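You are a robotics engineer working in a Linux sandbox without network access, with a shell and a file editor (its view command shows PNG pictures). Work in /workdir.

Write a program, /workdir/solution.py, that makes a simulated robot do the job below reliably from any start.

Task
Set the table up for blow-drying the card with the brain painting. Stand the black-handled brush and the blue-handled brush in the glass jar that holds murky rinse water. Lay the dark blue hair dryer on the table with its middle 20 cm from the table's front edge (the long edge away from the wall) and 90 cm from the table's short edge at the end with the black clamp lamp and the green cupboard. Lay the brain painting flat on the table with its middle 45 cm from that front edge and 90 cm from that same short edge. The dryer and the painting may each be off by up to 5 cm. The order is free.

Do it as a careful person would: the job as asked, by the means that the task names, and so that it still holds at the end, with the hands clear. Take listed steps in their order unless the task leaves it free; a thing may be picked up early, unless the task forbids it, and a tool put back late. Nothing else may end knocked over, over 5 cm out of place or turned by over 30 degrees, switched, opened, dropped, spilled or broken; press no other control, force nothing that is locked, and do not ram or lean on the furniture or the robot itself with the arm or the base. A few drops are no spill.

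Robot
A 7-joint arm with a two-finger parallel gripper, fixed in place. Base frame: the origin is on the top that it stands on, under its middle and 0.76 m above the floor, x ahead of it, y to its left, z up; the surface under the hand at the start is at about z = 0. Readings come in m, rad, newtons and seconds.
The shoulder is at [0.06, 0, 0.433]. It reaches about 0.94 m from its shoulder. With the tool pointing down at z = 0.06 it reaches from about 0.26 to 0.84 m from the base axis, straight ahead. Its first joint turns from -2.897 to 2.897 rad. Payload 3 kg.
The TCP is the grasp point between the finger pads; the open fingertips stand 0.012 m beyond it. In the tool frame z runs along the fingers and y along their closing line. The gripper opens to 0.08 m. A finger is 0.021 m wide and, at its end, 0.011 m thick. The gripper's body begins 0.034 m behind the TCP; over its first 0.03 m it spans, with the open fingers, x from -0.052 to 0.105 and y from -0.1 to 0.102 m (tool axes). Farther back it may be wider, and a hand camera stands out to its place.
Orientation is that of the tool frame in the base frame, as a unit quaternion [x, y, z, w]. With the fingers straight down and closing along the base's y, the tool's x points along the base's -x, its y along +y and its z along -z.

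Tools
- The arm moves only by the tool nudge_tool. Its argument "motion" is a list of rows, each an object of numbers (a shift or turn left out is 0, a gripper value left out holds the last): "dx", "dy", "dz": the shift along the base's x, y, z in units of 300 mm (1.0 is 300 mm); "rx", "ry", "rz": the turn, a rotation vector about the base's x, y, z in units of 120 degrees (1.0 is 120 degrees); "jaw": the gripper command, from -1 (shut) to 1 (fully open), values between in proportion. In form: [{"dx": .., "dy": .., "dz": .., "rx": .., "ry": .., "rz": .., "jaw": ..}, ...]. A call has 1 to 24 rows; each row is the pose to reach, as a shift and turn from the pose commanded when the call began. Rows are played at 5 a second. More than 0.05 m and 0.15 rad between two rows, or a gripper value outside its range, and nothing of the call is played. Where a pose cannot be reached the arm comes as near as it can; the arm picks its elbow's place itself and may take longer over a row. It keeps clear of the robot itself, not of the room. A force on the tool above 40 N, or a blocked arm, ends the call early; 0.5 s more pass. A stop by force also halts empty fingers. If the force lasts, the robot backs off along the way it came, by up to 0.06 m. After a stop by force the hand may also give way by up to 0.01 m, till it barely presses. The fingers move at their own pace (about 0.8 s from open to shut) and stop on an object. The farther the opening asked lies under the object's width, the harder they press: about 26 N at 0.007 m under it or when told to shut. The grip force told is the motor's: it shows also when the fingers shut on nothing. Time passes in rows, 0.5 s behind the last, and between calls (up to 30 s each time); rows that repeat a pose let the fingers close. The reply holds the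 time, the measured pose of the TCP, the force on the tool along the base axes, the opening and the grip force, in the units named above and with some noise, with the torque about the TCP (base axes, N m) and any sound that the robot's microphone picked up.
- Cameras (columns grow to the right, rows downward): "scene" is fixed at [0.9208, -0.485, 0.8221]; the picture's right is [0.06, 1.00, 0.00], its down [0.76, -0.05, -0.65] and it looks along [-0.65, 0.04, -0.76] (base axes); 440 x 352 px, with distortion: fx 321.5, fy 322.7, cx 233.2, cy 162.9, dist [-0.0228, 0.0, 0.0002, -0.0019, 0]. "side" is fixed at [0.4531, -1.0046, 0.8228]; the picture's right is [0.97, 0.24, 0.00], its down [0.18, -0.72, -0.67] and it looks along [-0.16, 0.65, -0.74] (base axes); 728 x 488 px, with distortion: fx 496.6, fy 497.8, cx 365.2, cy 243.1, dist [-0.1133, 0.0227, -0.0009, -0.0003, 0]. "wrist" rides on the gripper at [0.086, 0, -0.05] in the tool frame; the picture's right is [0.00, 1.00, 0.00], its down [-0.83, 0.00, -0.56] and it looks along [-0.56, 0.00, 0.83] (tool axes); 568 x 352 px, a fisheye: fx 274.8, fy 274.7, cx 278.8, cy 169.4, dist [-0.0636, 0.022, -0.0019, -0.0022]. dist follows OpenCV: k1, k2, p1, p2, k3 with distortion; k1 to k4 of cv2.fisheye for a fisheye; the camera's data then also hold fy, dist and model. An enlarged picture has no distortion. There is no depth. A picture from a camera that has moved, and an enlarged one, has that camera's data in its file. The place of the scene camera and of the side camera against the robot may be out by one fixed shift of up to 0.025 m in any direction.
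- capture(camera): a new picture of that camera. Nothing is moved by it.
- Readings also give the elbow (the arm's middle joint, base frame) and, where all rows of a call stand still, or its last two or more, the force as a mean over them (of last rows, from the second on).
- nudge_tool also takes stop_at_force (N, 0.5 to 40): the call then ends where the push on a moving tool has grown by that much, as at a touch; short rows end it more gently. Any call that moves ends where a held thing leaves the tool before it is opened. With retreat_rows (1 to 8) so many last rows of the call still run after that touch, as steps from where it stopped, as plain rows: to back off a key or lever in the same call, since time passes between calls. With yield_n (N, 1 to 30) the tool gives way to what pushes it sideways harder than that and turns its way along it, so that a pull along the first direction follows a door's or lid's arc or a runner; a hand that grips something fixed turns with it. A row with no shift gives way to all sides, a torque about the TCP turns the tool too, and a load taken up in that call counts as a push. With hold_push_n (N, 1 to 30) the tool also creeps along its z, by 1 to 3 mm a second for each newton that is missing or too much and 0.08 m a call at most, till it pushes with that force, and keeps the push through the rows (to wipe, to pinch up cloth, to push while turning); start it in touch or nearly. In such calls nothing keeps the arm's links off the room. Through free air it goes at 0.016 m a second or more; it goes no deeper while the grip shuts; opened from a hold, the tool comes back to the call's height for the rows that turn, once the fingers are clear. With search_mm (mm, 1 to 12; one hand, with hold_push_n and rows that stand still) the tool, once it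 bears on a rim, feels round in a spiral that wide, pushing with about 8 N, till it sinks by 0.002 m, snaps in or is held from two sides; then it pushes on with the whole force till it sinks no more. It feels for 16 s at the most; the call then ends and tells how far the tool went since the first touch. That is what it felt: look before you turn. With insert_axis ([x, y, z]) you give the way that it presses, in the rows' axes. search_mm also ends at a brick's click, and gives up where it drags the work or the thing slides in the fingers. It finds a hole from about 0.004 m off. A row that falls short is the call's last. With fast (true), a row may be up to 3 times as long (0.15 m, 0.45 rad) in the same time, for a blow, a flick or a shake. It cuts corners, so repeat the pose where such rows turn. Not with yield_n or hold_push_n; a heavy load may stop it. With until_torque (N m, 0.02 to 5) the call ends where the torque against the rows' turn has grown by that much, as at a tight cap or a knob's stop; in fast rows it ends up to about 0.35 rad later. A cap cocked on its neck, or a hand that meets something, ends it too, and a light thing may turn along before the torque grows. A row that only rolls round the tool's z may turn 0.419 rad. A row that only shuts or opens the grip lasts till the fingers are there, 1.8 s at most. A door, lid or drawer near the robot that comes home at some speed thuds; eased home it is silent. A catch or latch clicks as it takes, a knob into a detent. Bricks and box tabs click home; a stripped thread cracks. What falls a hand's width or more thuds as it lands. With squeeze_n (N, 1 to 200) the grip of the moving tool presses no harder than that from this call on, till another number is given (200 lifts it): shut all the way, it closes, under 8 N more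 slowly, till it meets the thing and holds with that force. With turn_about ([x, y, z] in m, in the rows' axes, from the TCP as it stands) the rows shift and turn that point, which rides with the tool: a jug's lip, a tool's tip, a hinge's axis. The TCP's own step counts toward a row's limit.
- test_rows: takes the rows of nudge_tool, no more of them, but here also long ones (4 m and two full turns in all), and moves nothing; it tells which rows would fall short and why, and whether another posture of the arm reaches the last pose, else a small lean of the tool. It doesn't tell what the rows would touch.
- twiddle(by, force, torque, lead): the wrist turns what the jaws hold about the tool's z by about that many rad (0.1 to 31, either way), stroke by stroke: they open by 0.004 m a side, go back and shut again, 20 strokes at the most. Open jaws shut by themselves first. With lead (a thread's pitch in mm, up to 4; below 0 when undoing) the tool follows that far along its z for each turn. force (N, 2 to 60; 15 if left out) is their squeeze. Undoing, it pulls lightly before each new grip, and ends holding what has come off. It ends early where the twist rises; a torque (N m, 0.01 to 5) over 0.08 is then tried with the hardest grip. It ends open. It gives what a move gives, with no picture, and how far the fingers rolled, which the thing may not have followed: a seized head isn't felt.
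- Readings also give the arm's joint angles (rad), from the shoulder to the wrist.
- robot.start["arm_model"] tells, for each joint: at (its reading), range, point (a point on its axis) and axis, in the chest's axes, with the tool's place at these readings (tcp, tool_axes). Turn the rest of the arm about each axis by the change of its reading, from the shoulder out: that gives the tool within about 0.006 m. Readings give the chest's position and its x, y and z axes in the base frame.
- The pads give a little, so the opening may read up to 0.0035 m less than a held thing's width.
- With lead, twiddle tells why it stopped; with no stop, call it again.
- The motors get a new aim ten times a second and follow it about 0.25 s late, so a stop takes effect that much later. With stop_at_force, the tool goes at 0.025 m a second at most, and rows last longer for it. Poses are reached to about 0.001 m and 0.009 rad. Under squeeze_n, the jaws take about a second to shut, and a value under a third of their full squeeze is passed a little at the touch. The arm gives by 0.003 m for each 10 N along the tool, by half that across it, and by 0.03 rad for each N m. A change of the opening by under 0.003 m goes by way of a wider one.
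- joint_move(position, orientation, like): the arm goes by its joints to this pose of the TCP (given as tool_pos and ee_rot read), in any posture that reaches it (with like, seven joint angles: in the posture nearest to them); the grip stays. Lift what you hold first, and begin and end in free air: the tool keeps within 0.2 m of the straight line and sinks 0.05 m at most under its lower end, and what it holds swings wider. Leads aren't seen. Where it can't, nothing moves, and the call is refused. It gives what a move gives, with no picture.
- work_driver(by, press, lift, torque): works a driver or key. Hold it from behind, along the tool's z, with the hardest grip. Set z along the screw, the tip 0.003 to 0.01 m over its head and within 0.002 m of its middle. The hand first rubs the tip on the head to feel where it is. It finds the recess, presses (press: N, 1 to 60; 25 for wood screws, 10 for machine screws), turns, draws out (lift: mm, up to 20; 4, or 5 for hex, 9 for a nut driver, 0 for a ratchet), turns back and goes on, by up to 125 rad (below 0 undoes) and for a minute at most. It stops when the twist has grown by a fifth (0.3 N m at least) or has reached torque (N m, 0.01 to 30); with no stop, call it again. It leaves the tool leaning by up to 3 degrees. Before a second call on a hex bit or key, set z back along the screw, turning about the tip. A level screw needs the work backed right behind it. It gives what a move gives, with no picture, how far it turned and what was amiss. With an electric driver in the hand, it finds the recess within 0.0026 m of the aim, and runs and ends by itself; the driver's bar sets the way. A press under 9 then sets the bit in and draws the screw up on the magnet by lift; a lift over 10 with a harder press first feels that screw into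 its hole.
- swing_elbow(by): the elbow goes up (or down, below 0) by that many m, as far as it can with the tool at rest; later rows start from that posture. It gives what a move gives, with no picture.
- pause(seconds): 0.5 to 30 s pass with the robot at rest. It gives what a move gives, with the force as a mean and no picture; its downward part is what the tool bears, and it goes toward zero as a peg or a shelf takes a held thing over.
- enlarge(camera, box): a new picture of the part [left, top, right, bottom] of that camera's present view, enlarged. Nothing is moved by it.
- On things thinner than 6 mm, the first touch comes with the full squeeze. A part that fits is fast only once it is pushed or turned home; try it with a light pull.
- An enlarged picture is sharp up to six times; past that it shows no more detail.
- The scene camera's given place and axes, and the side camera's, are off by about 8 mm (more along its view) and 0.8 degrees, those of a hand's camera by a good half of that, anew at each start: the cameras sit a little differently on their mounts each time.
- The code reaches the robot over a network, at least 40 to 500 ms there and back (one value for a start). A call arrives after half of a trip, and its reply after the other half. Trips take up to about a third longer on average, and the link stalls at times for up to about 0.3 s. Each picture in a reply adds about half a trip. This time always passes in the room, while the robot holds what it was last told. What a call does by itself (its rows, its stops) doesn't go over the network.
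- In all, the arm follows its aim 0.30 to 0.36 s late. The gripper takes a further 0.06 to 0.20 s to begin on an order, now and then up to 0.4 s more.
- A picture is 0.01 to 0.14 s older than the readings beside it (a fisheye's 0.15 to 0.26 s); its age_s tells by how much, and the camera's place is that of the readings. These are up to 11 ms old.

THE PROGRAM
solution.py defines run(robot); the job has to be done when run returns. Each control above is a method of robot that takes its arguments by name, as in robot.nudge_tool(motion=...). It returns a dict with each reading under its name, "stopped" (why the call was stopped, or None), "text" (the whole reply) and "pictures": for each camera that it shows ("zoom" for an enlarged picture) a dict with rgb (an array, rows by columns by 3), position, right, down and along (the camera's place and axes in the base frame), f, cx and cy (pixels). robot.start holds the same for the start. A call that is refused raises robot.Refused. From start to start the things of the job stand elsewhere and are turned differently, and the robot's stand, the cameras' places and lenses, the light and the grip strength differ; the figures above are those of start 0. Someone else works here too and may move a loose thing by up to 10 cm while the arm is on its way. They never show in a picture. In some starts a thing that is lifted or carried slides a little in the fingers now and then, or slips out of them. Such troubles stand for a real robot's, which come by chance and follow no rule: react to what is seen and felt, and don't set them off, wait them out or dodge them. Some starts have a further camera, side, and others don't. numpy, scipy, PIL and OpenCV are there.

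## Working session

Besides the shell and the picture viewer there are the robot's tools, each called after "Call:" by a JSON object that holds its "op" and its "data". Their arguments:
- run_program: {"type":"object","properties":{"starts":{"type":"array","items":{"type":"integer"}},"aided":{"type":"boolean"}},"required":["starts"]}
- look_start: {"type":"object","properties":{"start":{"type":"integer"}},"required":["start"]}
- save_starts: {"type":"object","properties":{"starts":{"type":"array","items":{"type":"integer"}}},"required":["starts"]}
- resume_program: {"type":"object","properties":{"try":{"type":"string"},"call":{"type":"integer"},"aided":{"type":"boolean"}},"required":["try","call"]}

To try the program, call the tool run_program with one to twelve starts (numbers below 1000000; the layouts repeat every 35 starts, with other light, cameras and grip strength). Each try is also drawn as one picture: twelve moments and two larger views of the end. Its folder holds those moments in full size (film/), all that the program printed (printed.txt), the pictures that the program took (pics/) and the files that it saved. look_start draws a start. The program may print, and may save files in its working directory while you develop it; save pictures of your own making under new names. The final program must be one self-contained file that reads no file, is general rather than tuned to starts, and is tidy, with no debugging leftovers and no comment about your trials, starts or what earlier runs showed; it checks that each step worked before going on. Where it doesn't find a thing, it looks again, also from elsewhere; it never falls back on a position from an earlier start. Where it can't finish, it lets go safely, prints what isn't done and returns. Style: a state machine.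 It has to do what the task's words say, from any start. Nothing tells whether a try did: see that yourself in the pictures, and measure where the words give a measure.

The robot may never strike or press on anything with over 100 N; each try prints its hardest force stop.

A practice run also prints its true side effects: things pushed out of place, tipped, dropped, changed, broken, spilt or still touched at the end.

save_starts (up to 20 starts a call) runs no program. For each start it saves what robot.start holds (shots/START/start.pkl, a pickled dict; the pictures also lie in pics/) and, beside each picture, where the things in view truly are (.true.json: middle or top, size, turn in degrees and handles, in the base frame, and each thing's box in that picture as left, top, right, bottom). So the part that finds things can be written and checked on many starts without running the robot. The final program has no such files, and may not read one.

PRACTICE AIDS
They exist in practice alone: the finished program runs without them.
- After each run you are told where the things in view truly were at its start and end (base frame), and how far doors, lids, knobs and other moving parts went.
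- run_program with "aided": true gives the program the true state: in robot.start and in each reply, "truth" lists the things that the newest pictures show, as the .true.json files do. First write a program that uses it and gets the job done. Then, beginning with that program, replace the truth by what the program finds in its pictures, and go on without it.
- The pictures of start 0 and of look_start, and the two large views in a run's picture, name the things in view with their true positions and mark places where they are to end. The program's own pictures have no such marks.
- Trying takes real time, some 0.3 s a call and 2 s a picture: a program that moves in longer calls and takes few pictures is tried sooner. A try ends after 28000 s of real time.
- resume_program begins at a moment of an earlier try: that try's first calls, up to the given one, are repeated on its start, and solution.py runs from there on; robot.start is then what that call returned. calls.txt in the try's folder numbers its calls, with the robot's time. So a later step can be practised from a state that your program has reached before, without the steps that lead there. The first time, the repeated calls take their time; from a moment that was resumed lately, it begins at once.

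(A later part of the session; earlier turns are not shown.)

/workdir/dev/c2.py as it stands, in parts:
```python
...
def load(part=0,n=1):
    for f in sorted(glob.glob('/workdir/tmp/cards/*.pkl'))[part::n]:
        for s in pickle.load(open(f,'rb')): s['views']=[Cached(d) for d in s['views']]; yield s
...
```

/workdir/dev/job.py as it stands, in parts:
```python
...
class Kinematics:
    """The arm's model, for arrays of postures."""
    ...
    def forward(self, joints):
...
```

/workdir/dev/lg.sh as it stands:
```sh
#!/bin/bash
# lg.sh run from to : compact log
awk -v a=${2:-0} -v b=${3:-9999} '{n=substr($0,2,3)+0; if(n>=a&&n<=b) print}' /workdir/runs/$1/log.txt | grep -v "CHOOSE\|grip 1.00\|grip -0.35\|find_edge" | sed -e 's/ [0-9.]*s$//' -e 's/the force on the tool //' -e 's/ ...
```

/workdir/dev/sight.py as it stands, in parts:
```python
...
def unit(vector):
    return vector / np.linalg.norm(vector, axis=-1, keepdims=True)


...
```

Call:
{"op": "run_program", "data": {"starts": [482,489,485], "aided": true}}

```text
start 482: the program ran to its end; ended at 484 s after 264 calls; force stops 0; side effects: none; picture: runs/062_start482/film.png
truly, at the start (base frame, m): flat brush middle [0.4, -0.339, 0.004], turned -158.0 degrees; rinse water jar middle [0.088, -0.549, 0.053], turned -173.0 degrees; round brush middle [0.228, -0.665, 0.004], turned 101.0 degrees; hair dryer middle [0.628, -0.505, 0.046], turned 128.0 degrees; work table front strip top [0.265, -0.654, 0.0], turned -45.0 degrees; brain painting middle [0.553, -0.32, 0.001]; paint-stained table middle top [0.439, -0.368, 0.0], turned -45.0 degrees; black lamp head middle [0.442, -0.039, 0.422], turned to -0.0 degrees (shut -25.0, open 40.0); violet paint pan middle [0.534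, -0.144, 0.008], turned -43.0 degrees; indigo paint pan middle [0.516, -0.128, 0.008], turned -43.0 degrees; dryer filter lid middle [0.502, -0.462, 0.047], turned to -0.0 degrees (shut 0.0, open 110.0); sap green paint pan middle [0.552, -0.161, 0.008], turned -43.0 degrees; burnt sienna paint pan middle [0.57, -0.178, 0.008], turned -43.0 degrees; speckled paint box middle [0.561, -0.165, 0.009], turned -43.0 degrees; lamp black paint pan middle [0.588, -0.195, 0.008], turned -43.0 degrees; magenta paint pan middle [0.558, -0.118, 0.008], turned -43.0 degrees
truly, at the end (base frame, m): flat brush middle [0.102, -0.559, 0.087], turned 125.0 degrees; rinse water jar middle [0.088, -0.549, 0.053], turned -173.0 degrees; round brush middle [0.098, -0.568, 0.085], turned 113.0 degrees; hair dryer middle [0.396, -0.68, 0.046], turned 53.0 degrees; work table front strip top [0.265, -0.654, 0.0], turned -45.0 degrees; brain painting middle [0.571, -0.496, 0.001]; paint-stained table middle top [0.439, -0.368, 0.0], turned -45.0 degrees; dryer filter lid middle [0.407, -0.547, 0.047], turned to -0.0 degrees (shut 0.0, open 110.0); cool shot button middle [0.405, -0.647, 0.031], slid to -0.0 (shut 0.0, open 0.004)
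truly, parts that move: black lamp head turns from -25 (shut) to 40 (open) degrees: -0 at the start, -0 to -0 on the way, -0 at the end; dryer filter lid turns from 0 (shut) to 110 (open) degrees: -0 at the start, -0 to -0 on the way, -0 at the end; dryer speed switch slides from 0 (shut) to 16 (open) mm: -0 at the start, -0 to -0 on the way, -0 at the end; dryer heat switch slides from 0 (shut) to 16 (open) mm: 16 at the start, 16 to 16 on the way, 16 at the end; cool shot button slides from 0 (shut) to 4 (open) mm: -0 at the start, -0 to -0 on the way, -0 at the end; white lamp head turns from -25 (shut) to 40 (open) degrees: -0 at the start, -0 to -0 on the way, -0 at the end
Done.

start 489: the program ran to its end; ended at 540 s after 328 calls; force stops 0; side effects: none; picture: runs/062_start489/film.png
truly, at the start (base frame, m): flat brush middle [0.357, -0.459, 0.004], turned -126.0 degrees; rinse water jar middle [0.02, -0.338, 0.053], turned 105.0 degrees; round brush middle [0.111, -0.479, 0.004], turned 24.0 degrees; hair dryer middle [0.656, -0.53, 0.046], turned 44.0 degrees; work table front strip top [0.265, -0.654, 0.0], turned -45.0 degrees; brain painting middle [0.553, -0.32, 0.001]; paint-stained table middle top [0.438, -0.368, 0.0], turned -45.0 degrees; black lamp head middle [0.442, -0.039, 0.422], turned to -0.0 degrees (shut -25.0, open 40.0); indigo paint pan middle [0.516, -0.128, 0.008], turned -43.0 degrees; violet paint pan middle [0.534, -0.145, 0.008], turned -43.0 degrees; sap green paint pan middle [0.552, -0.161, 0.008], turned -43.0 degrees; burnt sienna paint pan middle [0.57, -0.178, 0.008], turned -43.0 degrees; speckled paint box middle [0.561, -0.165, 0.009], turned -43.0 degrees; lamp black paint pan middle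 [0.588, -0.195, 0.008], turned -43.0 degrees; cobalt blue paint pan middle [0.54, -0.102, 0.008], turned -43.0 degrees; magenta paint pan middle [0.558, -0.118, 0.008], turned -43.0 degrees
truly, at the end (base frame, m): flat brush middle [0.023, -0.32, 0.087], turned -70.0 degrees; rinse water jar middle [0.02, -0.338, 0.053], turned 105.0 degrees; round brush middle [0.001, -0.328, 0.084], turned -29.0 degrees; hair dryer middle [0.409, -0.674, 0.046], turned 32.0 degrees; work table front strip top [0.265, -0.654, 0.0], turned -45.0 degrees; brain painting middle [0.564, -0.496, 0.001]; paint-stained table middle top [0.438, -0.368, 0.0], turned -45.0 degrees
truly, parts that move: black lamp head turns from -25 (shut) to 40 (open) degrees: -0 at the start, -0 to -0 on the way, -0 at the end; white lamp head turns from -25 (shut) to 40 (open) degrees: -0 at the start, -0 to -0 on the way, -0 at the end; dryer filter lid turns from 0 (shut) to 110 (open) degrees: -0 at the start, -0 to -0 on the way, -0 at the end; cool shot button slides from 0 (shut) to 4 (open) mm: -0 at the start, -0 to -0 on the way, -0 at the end; dryer speed switch slides from 0 (shut) to 16 (open) mm: -0 at the start, -0 to -0 on the way, -0 at the end; dryer heat switch slides from 0 (shut) to 16 (open) mm: 16 at the start, 16 to 16 on the way, 16 at the end
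GRASP_BRUSH: a motion ended early (stopped in row 9: the held thing left the tool; the commanded pose is now the measured one)
Done.

start 485: the program ran to its end; ended at 2160 s after 1059 calls; force stops 0; side effects: none; picture: runs/062_start485/film.png
truly, at the start (base frame, m): flat brush middle [0.349, -0.446, 0.004], turned -96.0 degrees; rinse water jar middle [0.154, -0.592, 0.053], turned -98.0 degrees; round brush middle [0.323, -0.776, 0.004], turned -161.0 degrees; hair dryer middle [0.572, -0.546, 0.046], turned 47.0 degrees; work table front strip top [0.265, -0.654, 0.0], turned -45.0 degrees; brain painting middle [0.553, -0.32, 0.001]; paint-stained table middle top [0.439, -0.368, 0.0], turned -45.0 degrees; black lamp head middle [0.442, -0.039, 0.422], turned to -0.0 degrees (shut -25.0, open 40.0)
truly, at the end (base frame, m): flat brush middle [0.161, -0.607, 0.086], turned 119.0 degrees; rinse water jar middle [0.154, -0.592, 0.053], turned -98.0 degrees; round brush middle [0.327, -0.788, 0.004], turned -161.0 degrees; hair dryer middle [0.394, -0.679, 0.046], turned 23.0 degrees; work table front strip top [0.265, -0.654, 0.0], turned -45.0 degrees; brain painting middle [0.565, -0.5, 0.001]; paint-stained table middle top [0.439, -0.368, 0.0], turned -45.0 degrees; cool shot button middle [0.418, -0.655, 0.031], slid to -0.0 (shut 0.0, open 0.004); dryer speed switch middle [0.449, -0.67, 0.045], slid to -0.0 (shut 0.0, open 0.016); dryer filter lid middle [0.47, -0.57, 0.047], turned to -0.0 degrees (shut 0.0, open 110.0); dryer heat switch middle [0.461, -0.686, 0.041], slid to 0.016 (shut 0.0, open 0.016)
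truly, parts that move: black lamp head turns from -25 (shut) to 40 (open) degrees: -0 at the start, -0 to -0 on the way, -0 at the end; dryer filter lid turns from 0 (shut) to 110 (open) degrees: -0 at the start, -0 to -0 on the way, -0 at the end; cool shot button slides from 0 (shut) to 4 (open) mm: -0 at the start, -0 to -0 on the way, -0 at the end; dryer speed switch slides from 0 (shut) to 16 (open) mm: -0 at the start, -0 to -0 on the way, -0 at the end; dryer heat switch slides from 0 (shut) to 16 (open) mm: 16 at the start, 16 to 16 on the way, 16 at the end; white lamp head turns from -25 (shut) to 40 (open) degrees: -0 at the start, -0 to -0 on the way, -0 at the end
FETCH_BRUSH: the hand met something on its way
FETCH_BRUSH: the hand met something on its way
FETCH_BRUSH: the hand met something on its way
FETCH_BRUSH: the hand met something on its way
FETCH_BRUSH: the hand met something on its way
FETCH_BRUSH: the hand met something on its way
FETCH_BRUSH: the hand met something on its way
FETCH_BRUSH: the hand met something on its way
FETCH_BRUSH: the hand met something on its way
FETCH_BRUSH: the hand met something on its way
FETCH_BRUSH: the hand met something on its way
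Not done: the blue-handled brush does not stand in the jar
```

```bash
cd /workdir/dev; ./lg.sh 062_start485 40 330 | cut -c1-190 | head -190
```

```text
[ 53 90] dryer 10 0.66 err [-2 2 1]
[ 53 90] card 10 0.74 err [3 3]
[ 53 90] jar 10 0.85 err [-1 -2]
[ 58 102] dryer 2 0.71 err [-1 -1 -1]
[ 69 122] jar 3 0.73 err [ 0 -2]
[ 69 122] standing blue- 3 0.00 NONE 
[ 69 122] standing black 3 0.00 NONE 
[ 69 122] brush blue- 5 0.84 err [0 0 0]
[ 69 122] brush black 5 0.66 err [-1 0 -1]
[ 69 122] GRASP_BRUSH black [1. 0.175 0. 0.045]
[ 72 137] brush black 1 0.74 err [-1 1 -1]
[ 76 154] stop: row 16: changed by as much as [0.3551, -0.392, 0.0136] [-0.6, 0.0, 0.7]
[ 77 156] grip -1.00 -> 0.0047
[ 78 159] AIM_BRUSH black 
[ 85 173] jar 1 0.72 err [ 0 -3]
[ 85 173] held 0.77 swing -0 slide 4 true-believed [2. 0. 1.] open 0.0047
[ 85 173] STAND_BRUSH black 
[ 88 183] jar 1 0.69 err [-1 -3]
[ 88 183] held 0.70 swing 1 slide 17 true-believed [ 1. -0. 1.] open 0.0047
[106 219] jar 3 0.68 err [ 0 -1]
[106 219] standing black 3 0.88 err [ 5 -8 7]
[106 219] FETCH_BRUSH blue [ 0. 1. 0. 0.244 -0.015]
[112 233] brush blue- 1 0.80 err [2 1 0]
[114 238] grip -0.55 -> 0.0181
[118 252] grip -0.70 -> 0.0119
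[120 256] stop: row 4: changed by as much as [0.3235, -0.7706, 0.0157] [0.2, 0.6, -0.1]
[120 256] PRINT FETCH_BRUSH: the hand met something on its way
[120 256] RECOVER 
[124 267] SURVEY 
[150 308] dryer 10 0.67 err [-2 2 0]
[150 308] card 10 0.72 err [-2 -1]
[150 308] jar 10 0.77 err [ 0 -1]
[155 319] dryer 2 0.71 err [-1 -1 -1]
[166 339] jar 3 0.66 err [ 0 -1]
[166 339] standing black 3 0.82 err [ 1 -4 4]
[166 339] brush blue- 5 0.86 err [-1 0 0]
[166 339] FETCH_BRUSH blue [3. 1. 0. 0.244 0. ]
[172 355] brush blue- 1 0.78 err [2 0 0]
[174 360] grip -0.55 -> 0.0177
[176 370] stop: row 13: changed by as much as [0.3094, -0.7763, 0.0165] [0.8, 0.4, 1.2]
[178 374] grip -0.70 -> 0.0116
[180 378] stop: row 4: changed by as much as [0.3098, -0.7761, 0.016] [-0.7, 0.3, -0.1]
[182 382] grip -0.82 -> 0.0080
[184 386] PRINT FETCH_BRUSH: the hand met something on its way
[184 386] RECOVER 
[188 397] SURVEY 
[213 436] dryer 10 0.65 err [-2 2 0]
[213 436] card 10 0.75 err [2 3]
[213 436] jar 10 0.57 err [ 0 -2]
[218 447] dryer 2 0.70 err [-1 2 -1]
[231 472] jar 3 0.70 err [ 0 -1]
[231 472] standing black 3 0.82 err [ 1 -6 6]
[231 472] brush blue- 5 0.84 err [-1 1 0]
[231 472] FETCH_BRUSH blue [2. 1. 0.175 0.244 0. ]
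[237 490] brush blue- 1 0.72 err [2 1 0]
[239 495] grip -0.55 -> 0.0179
[243 510] grip -0.70 -> 0.0118
[246 515] grip -0.82 -> 0.0079
[248 519] PRINT FETCH_BRUSH: the hand met something on its way
[248 519] RECOVER 
[252 530] SURVEY 
[284 585] dryer 10 0.64 err [-2 2 0]
[284 585] card 10 0.72 err [-2 -1]
[284 585] jar 10 0.80 err [-1 -2]
[289 597] dryer 2 0.71 err [-2 -1 -1]
[300 617] jar 3 0.65 err [ 1 -1]
[300 617] standing black 3 0.81 err [ 0 -4 4]
[300 617] brush blue- 5 0.82 err [-1 -2 1]
[300 617] FETCH_BRUSH blue [0. 0. 0. 0.244 0. ]
[306 636] brush blue- 1 0.83 err [-1 -1 0]
[308 641] grip -0.55 -> 0.0184
[310 651] stop: row 14: changed by as much as [0.3056, -0.7763, 0.0167] [-0.4, -0.2, 0.4]
[312 655] grip -0.70 -> 0.0122
[315 661] grip -0.82 -> 0.0063
[317 665] PRINT FETCH_BRUSH: the hand met something on its way
[317 665] RECOVER 
[321 676] SURVEY 
[1010 2066] jar 3 0.65 err [ 0 -2]
[1010 2066] standing black 3 0.92 err [ 3 -6 6]
[1010 2066] brush blue- 7 0.76 err [-1 1 0]
[1010 2066] SURVEY 
[1042 2126] dryer 10 0.60 err [-1 -1 -1]
[1042 2126] card 10 0.87 err [0 2]
[1042 2126] jar 10 0.73 err [ 0 -3]
[1047 2137] dryer 2 0.76 err [-1 -1 -1]
[1059 2159] jar 3 0.64 err [ 0 -2]
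[1059 2159] standing black 3 0.87 err [ 3 -7 6]
[1059 2159] brush blue- 5 0.69 err [-1 -2 1]
[1059 2159] PRINT Not done: the blue does not stand in the jar
[1059 2159] END real
```

View /workdir/runs/062_start485/film.png

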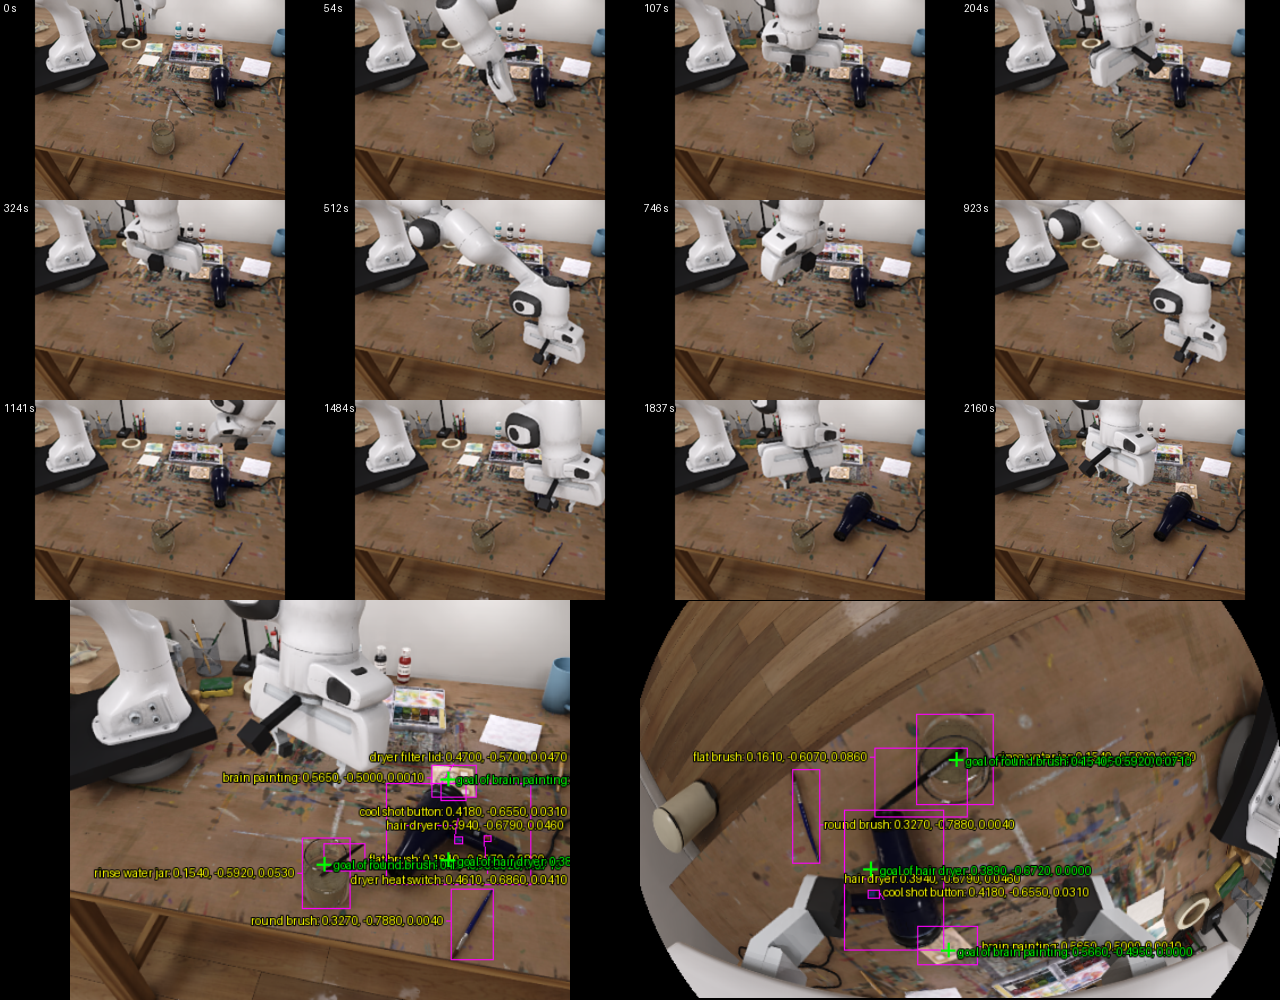

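```bash
cd /workdir/dev; cat harness.py | sed -n 1,200p; cat q2.py; sed -n '113,122p' ../runs/062_start485/calls.txt | cut -c1-260
```

```text
"""development only: records replies, logs states and truth"""
import pickle, time, numpy as np, cv2, traceback
class Rec:
    def __init__(s,robot):
        s._r=robot; s.start=robot.start; s.Refused=robot.Refused; s.calls=[]; s.tag=''; s.truth={}; s.clock=0; s.notes=[]; s.pics={}
        s.note(robot.start)
    def note(s,rep):
        for t in rep.get('truth') or []: s.truth[t['name']]=t
        s.clock=rep.get('clock',s.clock)
    def __getattr__(s,name):
        f=getattr(s._r,name)
        def call(**kw):
            try: rep=f(**kw)
            except s.Refused as e:
                s.calls.append(dict(name=name,kw=kw,refused=str(e),tag=s.tag)); raise
            s.note(rep); r=dict(rep)
            r['pictures']={k:dict(p,rgb=cv2.imencode('.png',p['rgb'])[1]) for k,p in (rep.get('pictures') or {}).items()}
            for k,p in (rep.get('pictures') or {}).items(): s.pics[id(p)]=(len(s.calls),k,p)
            s.calls.append(dict(name=name,kw=kw,rep=r,tag=s.tag))
            if rep.get('stopped'): s.log('   stop:',rep['stopped'][11:62],rep.get('tool_pos'),rep.get('force'))
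            if name=='nudge_tool' and 'jaw' in kw['motion'][0]: s.log('   grip %.2f -> %.4f'%(kw['motion'][0]['jaw'],rep['opening']))
            return rep
        return call
    def log(s,*a): print('[%3d %5.0f]'%(len(s.calls),s.clock),*a,file=s.file,flush=True)
class Replay:
    class Refused(Exception): pass
    class End(BaseException): pass
        d=pickle.load(open(path,'rb')); s.start=d['start']; s._calls=d['calls']; s.i=0
    def __getattr__(s,name):
        def call(**kw):
            if s.i>=len(s._calls) or s._calls[s.i]['name']!=name: raise s.End(s.i,name)
            c=s._calls[s.i]; s.i+=1
            if 'refused' in c: raise s.Refused(c['refused'])
            return decode(c['rep'])
        return call
def decode(rep):
    return dict(rep,pictures={k:dict(p,rgb=cv2.imdecode(p['rgb'],1)) for k,p in rep['pictures'].items()})
def wrap(G,logname='log.txt',save=True):
    inner=G['run']
    def run(robot):
        np.set_printoptions(precision=3,suppress=True,linewidth=170)
        rec=Rec(robot); rec.file=open(logname,'w'); jobs=[]; t0=time.time()
        fits=[]; bf=G['best_fit']
        def best_fit(*a):
            r=bf(*a); fits.append(r[1]); return r
        G['best_fit']=best_fit
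        names={'blue-handled brush':'round brush','black-handled brush':'flat brush'}
        def hook(name):
            f=G[name]
            def g(views,area,*a,**k):
                fits.clear(); t=time.time(); r=f(views,area,*a,**k); err=''; a=(*a,*k.values())
                T=rec.truth; hd=G['heading']
                plain=lambda x:x.name if hasattr(x,'blue') else x
                rec.notes.append(dict(name=name,tag=rec.tag,call=len(rec.calls),area=area,args=[plain(x) for x in a],truth=dict(T),hand=(jobs[0].arm.position,jobs[0].arm.rotation),held=jobs[0].hold is not None,
                    views=[(rec.pics[id(v.lens)][:2],v.place,v.axes,cv2.imencode('.png',np.isnan(v.rgb[...,0]).astype('u1'))[1]) for v in views if id(v.lens) in rec.pics]))
                if r is not None and name in('find_jar','find_card'):
                    t_=T.get({'find_jar':'rinse water jar','find_card':'brain painting'}[name])
                    if t_: err=(r.place-t_['centre'])[:2]*1000
                if r is not None and name=='find_dryer' and 'hair dryer' in T:
                    t_=T['hair dryer']; err=np.append((r.place+G['about_z'](r.yaw)@[0,-0.071*r.side,0]-t_['centre'])[:2]*1000,np.degrees(G['wrap'](r.yaw-np.radians(t_['yaw']))))
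                if r is not None and name=='find_brush' and names[a[0].name] in T and jobs[0].hold is None:
                    b=a[0]; t_=T[names[b.name]]; err=np.append((r.place+(b.tip+b.butt)/2*hd(r.yaw)-t_['centre'])[:2]*1000,np.degrees(G['wrap'](r.yaw-np.radians(t_['yaw']))))
                if r is not None and name=='find_standing' and names[a[0].name] in T:
                    err=((r[0]+r[1])/2-T[names[a[0].name]]['centre'])*1000
                if not isinstance(err,str): err='err '+str(np.round(err).astype(int))
                rec.log('  ',name,a[0].name[:5] if a and hasattr(a[0],'name') else '',len(views),'score %.2f'%max(fits,default=0),'NONE' if r is None else '',err,'%.1fs'%(time.time()-t))
                return r
            G[name]=g
        for n in('find_jar','find_card','find_dryer','find_brush','find_standing','find_edge'): hook(n)
        Job=G['Job']; step=Job.step
        def logged(job,state):
            if not jobs: jobs.append(job)
            rec.tag=state.name; rec.log(state.name,job.brush.name if 'BRUSH' in state.name else '',job.path.choice if job.path is not None and state.name[:4] in('GRAS','SLID','FETC') else '')
            r=step(job,state)
            if state.name=='FIND_TABLE' and job.scene.table and 'work table front strip' in rec.truth:
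                st=rec.truth['work table front strip']; y=np.radians(st['yaw']); R=G['about_z'](y)
                rec.log('   table err',np.round((job.scene.table.point(np.array([.9,.3,0]))-(st['top']+R@[.1,.175,0]))@R*1000)[:2],'yaw %.2f'%np.degrees(job.scene.table.yaw-y))
            return r
        Job.step=logged
        fh=G['find_held']
        def find_held(view,*args):
            job=jobs[0]; h=job.hold; a=job.arm
            rec.notes.append(dict(name='hold',call=len(rec.calls),truth=dict(rec.truth),hand=(a.position,a.rotation),hold=(h.brush.name,h.tip,h.direction),jar=job.scene.jar.place,views=[(rec.pics[id(view.lens)][:2],view.place,view.axes,None)]))
            fits.clear(); r=fh(view,*args); t=rec.truth.get(names[h.brush.name])
            rec.log('   find_held score %.2f'%max(fits),None if r is None else 'swing %.0f slide %.0f'%(np.degrees(r[0]),1000*(r[1]-h.ahead)),'true-believed',None if not t else np.round(((t['centre']-a.position)@a.rotation-h.tip+h.brush.length/2*h.direction)*1000),'open %.4f'%a.opening)
            return r
        G['find_held']=find_held
        pr=print
        def both(*a,**k): pr(*a,**k); rec.log('PRINT',*a)
        G['print']=both
        try: inner(rec)
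        except Exception:
            rec.log(traceback.format_exc()); raise
        finally:
            rec.log('END real %.0fs'%(time.time()-t0))
            if save: pickle.dump(dict(start=rec.start,calls=rec.calls,notes=rec.notes),open('rec.pkl','wb'))
    return run

def dataset(pattern,name):
    """yields (run, note, views)"""
    import glob,sight
    for f in sorted(glob.glob('/workdir/runs/'+pattern+'/rec.pkl')):
        d=pickle.load(open(f,'rb'))
        for n in d.get('notes',[]):
            if n['name']!=name: continue
            vs=[]
            for (i,k),place,axes,mask in n['views']:
                v=sight.View(decode(d['calls'][i]['rep'])['pictures'][k]); v.place,v.axes=place,axes
                if mask is not None: v.rgb[cv2.imdecode(mask,0)>0]=np.nan
                vs.append(v)
            yield f.split('/')[-2],n,vs
import json,glob,sys
from p1 import *
from PIL import Image
def view(run,n):
    f=glob.glob(f'../runs/{run}/pics/{n:03d}_*.png')[0]; p=json.load(open(f[:-4]+'.json')); p['rgb']=np.array(Image.open(f).convert('RGB')); p['position']=np.array(p['position']); return View(p)
if __name__=='__main__':
    for ns in ([512,513,518,519,523,524,527,528,532,533,539,540,543,544],[567,568,572,573,579,580,585,586,590,591]):
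        vs=[view('047_start425',n) for n in ns]
        print(find_card(vs,(np.array([.55,-.55,0]),0,.3,.3)))
    st,sc,P=setup(5); sc.lying={}
    y=np.radians(52); sc.dryer=Sighting(np.array([.395,-.675,0])+about_z(y)@[0,0.071,0],y,1)
    for yaw in (0,.4,.8,1.2):
        sc.card=Sighting(np.array([.595,-.627,0]),yaw,1); a=P.card_slide(); d=sc.dryer; sc.dryer=None; b=P.card_slide(); sc.dryer=d; print(yaw,bool(a),bool(b))
    ims=[cv2.resize(np.array(Image.open(f'../runs/047_start425/pics/{n}_zoom.png').convert('RGB')),(520,480)) for n in (580,586,597)]
    Image.fromarray(np.hstack(ims)).save('../tmp/a.png')
113 236.2 s nudge_tool
114 238.5 s nudge_tool
115 244.8 s nudge_tool
116 248.5 s nudge_tool
117 250.2 s nudge_tool
118 252.2 s nudge_tool
119 254.3 s nudge_tool
120 256.2 s nudge_tool
121 258.2 s nudge_tool
122 261.1 s nudge_tool
```

```bash
cd /workdir/dev; cat > u1.py <<'E'
import pickle,sys,numpy as np
from scipy.spatial.transform import Rotation
np.set_printoptions(precision=4,suppress=True,linewidth=220)
d=pickle.load(open('/workdir/runs/%s/rec.pkl'%sys.argv[1],'rb'))
for rng in sys.argv[2:]:
  a,b=map(int,rng.split('-'))
  for i in range(a,b+1):
    c=d['calls'][i-1]; r=c.get('rep',{}); kw=c['kw']
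    m=kw.get('motion'); last={k:round(v*(300 if k[0]=='d' else 120 if k[0]=='r' else 1),1) for k,v in m[-1].items() if abs(v)>1e-4} if m else ''
    t={x['name']:x for x in r.get('truth') or []}.get('round brush')
    print(i,c['name'],len(m) if m else '',last,{k:v for k,v in kw.items() if k not in('motion','position','orientation','like')},'->',np.array(r.get('tool_pos')),r.get('force'),r.get('opening'),'J4 %.2f'%r['joint angles'][3],(r.get('stopped') or '')[:90],'|',r['text'].split('\n')[0][:150] if 'short' in r['text'] or 'reach' in r['text'] else '',t['centre'] if t else '')
  print()
E
python3 u1.py 062_start485 112-121 172-185 238-249 307-318; python3 - <<'E'
import pickle
d=pickle.load(open('/workdir/runs/062_start485/rec.pkl','rb'))
for i in (119,120,183,184): print(d['calls'][i-1]['rep']['text'][:700]); print()
E
```

```text
clock: 254.3
tool_pos: [0.3231, -0.7711, 0.0162]
ee_rot: [-0.158, 0.98, -0.121, 0.02]
force: [0.4, 0.0, 0.4]
wrist_torque: [0.0, -0.04, 0.0]
opening: 0.0119
grasp_force: 0.1
joint angles: [-1.243, 1.632, 0.0, 0.503, 0.0, 0.761, -1.562]
elbow: [0.162, -0.295, 0.3286]
out of reach, approached as far as the arm can: row 5 (row 5: the arm is stretched; short by 0.003 m and 0.0 rad)
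joints allow a turn about the tool's z of: [3.665, -2.094]
chest position: [0.0, 0.0001, 0.433]
chest axes: [[1.0, 0.0, 0.0], [0.0, 1.0, 0.0], [0.0, 0.0, 1.0]]

clock: 256.2
tool_pos: [0.3235, -0.7706, 0.0157]
ee_rot: [-0.158, 0.98, -0.121, 0.02]
force: [0.2, 0.6, -0.1]
wrist_torque: [0.0, 0.0, 0.0]
opening: 0.0119
grasp_force: 0.0
joint angles: [-1.241, 1.646, 0.0, 0.478, -0.002, 0.771, -1.56]
elbow: [0.158, -0.2904, 0.3288]
out of reach, approached as far as the arm can: row 4 (row 4: the arm is stretched; short by 0.003 m and 0.0 rad)
joints allow a turn about the tool's z of: [3.665, -2.094]
chest position: [0.0, 0.0001, 0.433]
chest axes: [[1.0, 0.0, 0.0], [0.0, 1.0, 0.0], [0.0, 0.0, 1.0]]
stopped in row 4: the force on the tool changed by as much as was asked; the commanded pose now lies on the row's line, as far along as the tool got

clock: 384.4
tool_pos: [0.3094, -0.7769, 0.0166]
ee_rot: [-0.164, 0.978, -0.125, 0.019]
force: [-0.3, -0.1, 2.1]
wrist_torque: [0.01, 0.0, 0.0]
opening: 0.007
grasp_force: 1.8
joint angles: [-1.223, 1.644, -0.119, 0.487, 0.154, 0.763, -1.63]
elbow: [0.155, -0.2944, 0.3295]
out of reach, approached as far as the arm can: row 4 (row 4: the arm is stretched; short by 0.003 m and 0.0 rad)
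joints allow a turn about the tool's z of: [3.665, -2.094]
chest position: [0.0, 0.0001, 0.433]
chest axes: [[1.0, 0.0, 0.0], [0.0, 1.0, 0.0], [0.0, 0.0, 1.0]]

clock: 386.2
tool_pos: [0.31, -0.7761, 0.0163]
ee_rot: [-0.164, 0.978, -0.125, 0.019]
force: [-0.7, -0.5, 1.2]
wrist_torque: [0.03, -0.01, 0.02]
opening: 0.0071
grasp_force: 2.8
joint angles: [-1.22, 1.632, -0.12, 0.508, 0.155, 0.752, -1.63]
elbow: [0.1598, -0.2926, 0.3328]
out of reach, approached as far as the arm can: row 3 (row 3: the arm is stretched; short by 0.003 m and 0.0 rad)
joints allow a turn about the tool's z of: [3.665, -2.094]
chest position: [0.0, 0.0001, 0.433]
chest axes: [[1.0, 0.0, 0.0], [0.0, 1.0, -0.0001], [0.0, 0.0001, 1.0]]
Traceback (most recent call last):
  File "/workdir/dev/u1.py", line 11, in <module>
    print(i,c['name'],len(m) if m else '',last,{k:v for k,v in kw.items() if k not in('motion','position','orientation','like')},'->',np.array(r.get('tool_pos')),r.get('force'),r.get('opening'),'J4 %.2f'%r['joint angles'][3],(r.get('stopped') or '')[:90],'|',r['text'].split('\n')[0][:150] if 'short' in r['text'] or 'reach' in r['text'] else '',t['centre'] if t else '')
                                                                                                                                                                                                            ~^^^^^^^^^^^^^^^^
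KeyError: 'joint angles'
```

```bash
cd /workdir/dev; sed -i "s/'J4 %.2f'%r\['joint angles'\]\[3\]/'J4 %.2f'%r.get('joint angles',[0]*4)[3]/; s/np.array(r.get('tool_pos'))/r.get('tool_pos')/" u1.py; cat > u2.py <<'E'
import pickle,glob,sys,re
from job import *
np.set_printoptions(precision=1,suppress=True,linewidth=220)
for f in sorted(glob.glob('/workdir/runs/*/rec.pkl'))[-70:]:
    d=pickle.load(open(f,'rb')); K=Kinematics(d['start'])
    R=[(c['tag'],c['rep']) for c in d['calls'] if 'rep' in c and 'joint angles' in c['rep']]
    J=np.array([r['joint angles'] for _,r in R]); P=np.array([r['tool_pos'] for _,r in R])
    e=K.forward(J)[0]-P; out=unit(P-K.pivots[1]); rad=(e*out).sum(1)*1000; far=J[:,3]<0.9
    tags={t:round(min(r['joint angles'][3] for u,r in R if u==t),2) for t in dict(R)}
    short=[t for t,r in R if 'is stretched' in r['text']]
    print(f.split('/')[-2],'model-true radial mm',np.percentile(rad[far],[10,90]) if far.any() else '','|',{k:v for k,v in tags.items() if v<0.75},{t:short.count(t) for t in set(short)})
E
python3 u2.py; grep -h "FETCH_BRUSH.*\[" ../runs/0[3-6]*/log.txt | grep -c 0.314; grep "FETCH_BRUSH.*\[" ../runs/0[3-6]*/log.txt | grep -v 062_ | sed -e 's/.*runs.//' -e 's/.log.txt//' -e 's/-handled brush//' -e 's/  */ /g' | tail -40; cat p1.py
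```

```text
010_start0 model-true radial mm [0.1 0.2] | {} {}
011_start0 model-true radial mm [-0.4 -0.1] | {} {}
011_start2 model-true radial mm [0.  0.2] | {} {}
011_start5 model-true radial mm [-0.4  0.1] | {} {}
011_start7 model-true radial mm [-0.2  0.2] | {} {}
014_start23 model-true radial mm [-0.1  0.1] | {'GRASP_DRYER': 0.73} {}
014_start30 model-true radial mm [-0.1  0.3] | {'FETCH_BRUSH': 0.74} {}
014_start31 model-true radial mm [-0.1  0.2] | {} {}
014_start5 model-true radial mm [-0.1  0.1] | {} {}
015_start37 model-true radial mm  | {} {}
015_start55 model-true radial mm [0.1 0.3] | {'GRASP_DRYER': 0.64} {}
015_start65 model-true radial mm [-0.1  0.3] | {} {}
016_start12 model-true radial mm [-0.2 -0. ] | {} {}
016_start13 model-true radial mm [0.2 0.5] | {} {}
016_start14 model-true radial mm [-0.1  0.1] | {'GRASP_DRYER': 0.62} {}
016_start15 model-true radial mm [-0.4 -0.2] | {} {}
016_start6 model-true radial mm [-0.3  0.1] | {} {}
016_start8 model-true radial mm [-0.4 -0.2] | {} {}
016_start9 model-true radial mm [-0.2  0. ] | {} {}
017_start16 model-true radial mm  | {} {}
017_start17 model-true radial mm [0.  0.4] | {} {}
017_start18 model-true radial mm [0.1 0.4] | {'GRASP_BRUSH': 0.73} {}
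017_start19 model-true radial mm  | {} {}
017_start21 model-true radial mm  | {} {}
017_start24 model-true radial mm [-0.2  0.1] | {} {}
017_start26 model-true radial mm  | {} {}
017_start46 model-true radial mm [-0.3 -0. ] | {} {}
018_start27 model-true radial mm [-0.1  0.3] | {'GRASP_DRYER': 0.7} {}
018_start29 model-true radial mm [-0.2  0.2] | {} {}
018_start32 model-true radial mm [-0.   0.3] | {} {}
018_start33 model-true radial mm [-0.1 -0. ] | {} {}
018_start34 model-true radial mm [-0.1  0.1] | {} {}
018_start60 model-true radial mm [0.  0.4] | {} {}
022_start80 model-true radial mm [-0.4 -0.1] | {} {}
032_start100 model-true radial mm [-0.2  0.1] | {'FETCH_BRUSH': 0.52} {}
032_start101 model-true radial mm [-0.2 -0. ] | {} {}
032_start72 model-true radial mm  | {} {}
032_start90 model-true radial mm [-0.2  0.1] | {'GRASP_DRYER': 0.69} {}
032_start92 model-true radial mm [-0.3  0. ] | {'FETCH_BRUSH': 0.71} {}
032_start93 model-true radial mm [0.1 0.3] | {'GRASP_DRYER': 0.74} {}
038_start319 model-true radial mm [0.1 0.3] | {} {}
042_start388 model-true radial mm [-0.3  0.1] | {} {}
042_start409 model-true radial mm [-0.3  0.2] | {} {}
042_start411 model-true radial mm  | {} {}
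043_start14 model-true radial mm [-0.1  0.1] | {'GRASP_DRYER': 0.69} {}
043_start201 model-true radial mm  | {} {}
043_start255 model-true radial mm [-0.2  0.1] | {} {}
043_start406 model-true radial mm  | {} {}
044_start27 model-true radial mm [-0.1  0.2] | {} {}
044_start399 model-true radial mm [0.  0.3] | {} {}
045_start0 model-true radial mm [-0.1  0.1] | {} {}
045_start2 model-true radial mm  | {} {}
045_start23 model-true radial mm [-0.1  0.2] | {'GRASP_DRYER': 0.72} {}
045_start31 model-true radial mm [-0.1  0.2] | {} {}
045_start380 model-true radial mm [-0.2  0. ] | {'FETCH_BRUSH': 0.74} {}
046_start101 model-true radial mm [-0.1  0.2] | {} {}
046_start30 model-true radial mm [-0.1  0.3] | {'FETCH_BRUSH': 0.61} {}
046_start65 model-true radial mm [-0.   0.3] | {'FETCH_BRUSH': 0.71} {}
048_start425 model-true radial mm [-0.2  0.1] | {'FETCH_BRUSH': 0.53} {}
048_start426 model-true radial mm [-0.   0.2] | {} {}
051_start436 model-true radial mm  | {} {}
062_start482 model-true radial mm [-0.2  0.2] | {} {}
062_start485 model-true radial mm [-0.3  0.1] | {'FETCH_BRUSH': 0.41, 'RECOVER': 0.46} {'FETCH_BRUSH': 32}
062_start489 model-true radial mm [-0.1  0.3] | {} {}
10
037_start326:[167 305] FETCH_BRUSH black [1. 0. 0.175 0. 0.03 ]
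037_start326:[229 422] FETCH_BRUSH black [ 0. 0. 0. 0. -0.089]
038_start317:[160 264] FETCH_BRUSH black [ 4. 0. -0.175 0. 0. ]
038_start346:[162 290] FETCH_BRUSH blue [ 0. 0. 0. -0.175 0. ]
042_start388:[105 195] FETCH_BRUSH blue [ 0. 1. 0. 0. -0.015]
042_start388:[168 309] FETCH_BRUSH blue [0. 1. 0. 0. 0.03]
042_start406:[357 504] FETCH_BRUSH black [0. 1. 0. 0. 0.]
043_start406:[ 95 140] FETCH_BRUSH black [2. 0. 0. 0. 0.]
044_start23:[108 164] FETCH_BRUSH blue [ 3. 1. -0.175 0. 0. ]
044_start23:[230 350] FETCH_BRUSH blue [0. 1. 0. 0. 0.]
044_start23:[295 455] FETCH_BRUSH blue [1. 0. 0. 0. 0.]
044_start23:[366 570] FETCH_BRUSH blue [3. 1. 0. 0. 0.]
044_start23:[428 668] FETCH_BRUSH blue [2. 1. 0. 0. 0.]
044_start30:[115 183] FETCH_BRUSH blue [0. 0. 0. 0.314 0. ]
044_start30:[231 354] FETCH_BRUSH blue [2. 1. 0. 0.314 0. ]
044_start30:[346 524] FETCH_BRUSH blue [1. 0. 0. 0.244 0. ]
044_start388:[144 244] FETCH_BRUSH blue [0. 1. 0. 0. 0.]
044_start388:[214 374] FETCH_BRUSH blue [2. 1. 0. 0. 0.03]
044_start388:[325 598] FETCH_BRUSH blue [2. 1. 0. 0. 0.03]
045_start0:[111 188] FETCH_BRUSH black [0. 0. 0. 0. 0.]
045_start2:[108 162] FETCH_BRUSH black [ 2. 0. -0.175 0. 0. ]
045_start23:[109 169] FETCH_BRUSH blue [ 3. 1. -0.175 0. 0. ]
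045_start3:[114 187] FETCH_BRUSH blue [ 0. 1. 0. 0. -0.015]
045_start3:[176 289] FETCH_BRUSH blue [0. 1. 0. 0. 0.03]
045_start3:[242 401] FETCH_BRUSH blue [4. 1. 0. 0. 0.03]
045_start30:[115 188] FETCH_BRUSH blue [1. 0. 0. 0.314 0. ]
045_start30:[240 395] FETCH_BRUSH blue [0. 1. 0. 0.314 0. ]
045_start30:[357 581] FETCH_BRUSH blue [0. 1. 0. 0.314 0. ]
045_start30:[474 764] FETCH_BRUSH blue [ 1. 1. -0.175 0.244 0. ]
045_start31:[109 182] FETCH_BRUSH blue [ 0. 1. 0. -0.175 0. ]
045_start380:[111 200] FETCH_BRUSH blue [1. 1. 0. 0.314 0. ]
045_start5:[ 72 94] FETCH_BRUSH blue [ 0. 0. -0.349 0. -0.015]
046_start100:[174 266] FETCH_BRUSH blue [0. 1. 0. 0.314 0. ]
046_start101:[110 202] FETCH_BRUSH blue [ 0. 1. 0. -0.314 0. ]
046_start30:[116 191] FETCH_BRUSH blue [0. 0. 0. 0.314 0. ]
046_start65:[115 175] FETCH_BRUSH blue [0. 1. 0. 0.314 0. ]
048_start422:[101 174] FETCH_BRUSH black [ 2. 0. 0.175 0. -0.015]
048_start425:[ 73 96] FETCH_BRUSH blue [ 0. 0. -0.349 0. -0.015]
048_start5:[ 72 92] FETCH_BRUSH blue [ 0. 0. -0.349 0. -0.015]
048_start5:[176 283] FETCH_BRUSH black [0. 0. 0. 0. 0.03]
# planner on true layouts
import sys; sys.path.insert(0,'/workdir/dev')
from job import *
import vis,time,types
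np.set_printoptions(precision=2,suppress=True,linewidth=200)
NAMES={'round brush':BRUSHES[0],'flat brush':BRUSHES[1]}
def true_scene(T,table):
    sc=Scene(); sc.table=table
    c=lambda n:np.array(T[n]['centre'])*FLAT
    sc.jar=Sighting(c('rinse water jar'),0,1)
    y=np.radians(T['hair dryer']['yaw']); sc.dryer=Sighting(c('hair dryer')+about_z(y)@[0,0.071,0],y,1)
    k=np.array(T['brain painting']['corners']); sc.card=Sighting(c('brain painting'),np.arctan2(*(k[1]-k[0])[1::-1]),1)
    for n,b in NAMES.items():
        y=np.radians(T[n]['yaw']); sc.lying[b]=Sighting(c(n)-(b.tip+b.butt)/2*heading(y),y,1)
    return sc
def setup(s):
    st=vis.start(s); o,a,u,v=vis.frame(s)
    sc=true_scene(vis.things(s),Table(np.array([*o,0]),a))
    arm=Arm(types.SimpleNamespace(start=st))
    return st,sc,Planner(Kinematics(st),arm,sc)
def simulate(s,st,sc,P):
    out=[]; t=time.time(); cam=np.array(st['pictures']['scene']['position'])
    for it in range(8):
        for b in list(sc.lying):
            p=P.brush_grasp(b)
            if p: break
        else: p=None
        if p:
            seen=sc.lying.pop(b); _,_,skew,reach=p.choice; d=heading(seen.yaw+skew)
            h=Hold(b,b.length-reach,d@p.rotations[-1])
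            K=P.kinematics; at=p.positions[1].copy(); P.arm.opening=0.005
            if gap(placed(h.sweep(),at,p.rotations[1]),sc.jar_spheres())<0.02: at[2]=JAR_HEIGHT+h.ahead+0.06; out.append('RISE')
            j,ok=K.solve(at[None],p.rotations[1:2],p.joints[None]); P.arm.joints=j[0]
            if not ok[0] or P.clearance(j,0.005,sc.obstacles())[0]<0.01: out.append('BADRISE')
            q=P.insertion(h,sc.jar.place,cam)
            out.append('%s f%d t%d s%d e%d'%(b.name[:4],p.choice[0],round(np.degrees(p.choice[1])),round(np.degrees(skew)),reach*1000))
            if q is None: out.append('NOINS'); continue
            try: r=len(P.route(q.joints,h))
            except Failure: r='NOROUTE'
            out.append('b%d l%d d%d r%s;'%(np.degrees(abs(wrap(q.choice[0]-np.arctan2(*(cam-sc.jar.place)[1::-1])))),round(np.degrees(q.choice[1])),q.choice[3]*1000,r))
            e=-heading(q.choice[0]); f=sc.jar.place-0.031*e+0.008*UP
            sc.standing[b]=(f,f+b.length*unit(0.062*e+0.097*UP)); P.arm.joints=q.joints
            continue
        for b in list(sc.lying):
            p=P.brush_fetch(b)
            if p: break
        else: p=None
        if p:
            sh=p.positions[4]-p.positions[2]; sc.lying[b].place=sc.lying[b].place+sh
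            out.append('FETCH %s %s t%d r%d x%d;'%(b.name[:4],np.round((sh@about_z(sc.table.yaw))[:2]*100),np.degrees(p.choice[2]),np.degrees(p.choice[3]),p.choice[4]*1000)); continue
        way=list(filter(None,(P.brush_grasp(b,False) for b in sc.lying)))
        if way or not sc.dryer_is_placed(0.02):
            p=P.dryer_move(way,True)
            if not p: out.append('NODRYER'); break
            R=p.rotations[-1]@p.rotations[0].T; turn=np.arctan2(R[1,0],R[0,0])
            sc.dryer=Sighting((p.positions[-2]-R@(p.positions[1]-sc.dryer.place))*FLAT,sc.dryer.yaw+turn,1)
            out.append('%s h%d t%d lean%d up%d;'%('dry' if sc.dryer_is_placed(.01) else 'PARK' if p.positions[2,2]-p.positions[1,2]>0.01 else 'DRAG',round(np.degrees(wrap(sc.dryer.yaw-sc.table.yaw))-81),np.degrees(turn),np.degrees(np.arccos(min(1,-p.rotations[0][2,2]))),round(100*(p.positions[2,2]-p.positions[1,2]))))
            continue
        break
    if sc.lying: out.append('LEFT')
    p=P.card_slide(); out.append('card q3=%.1f'%p.joints[2] if p else 'NOCARD')
    return ' '.join(out)+' %.0fs'%(time.time()-t)
if __name__=='__main__':
    for s in map(int,sys.argv[1:]) if sys.argv[1:] else range(35):
        print(s,simulate(s,*setup(s)),flush=True)
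```

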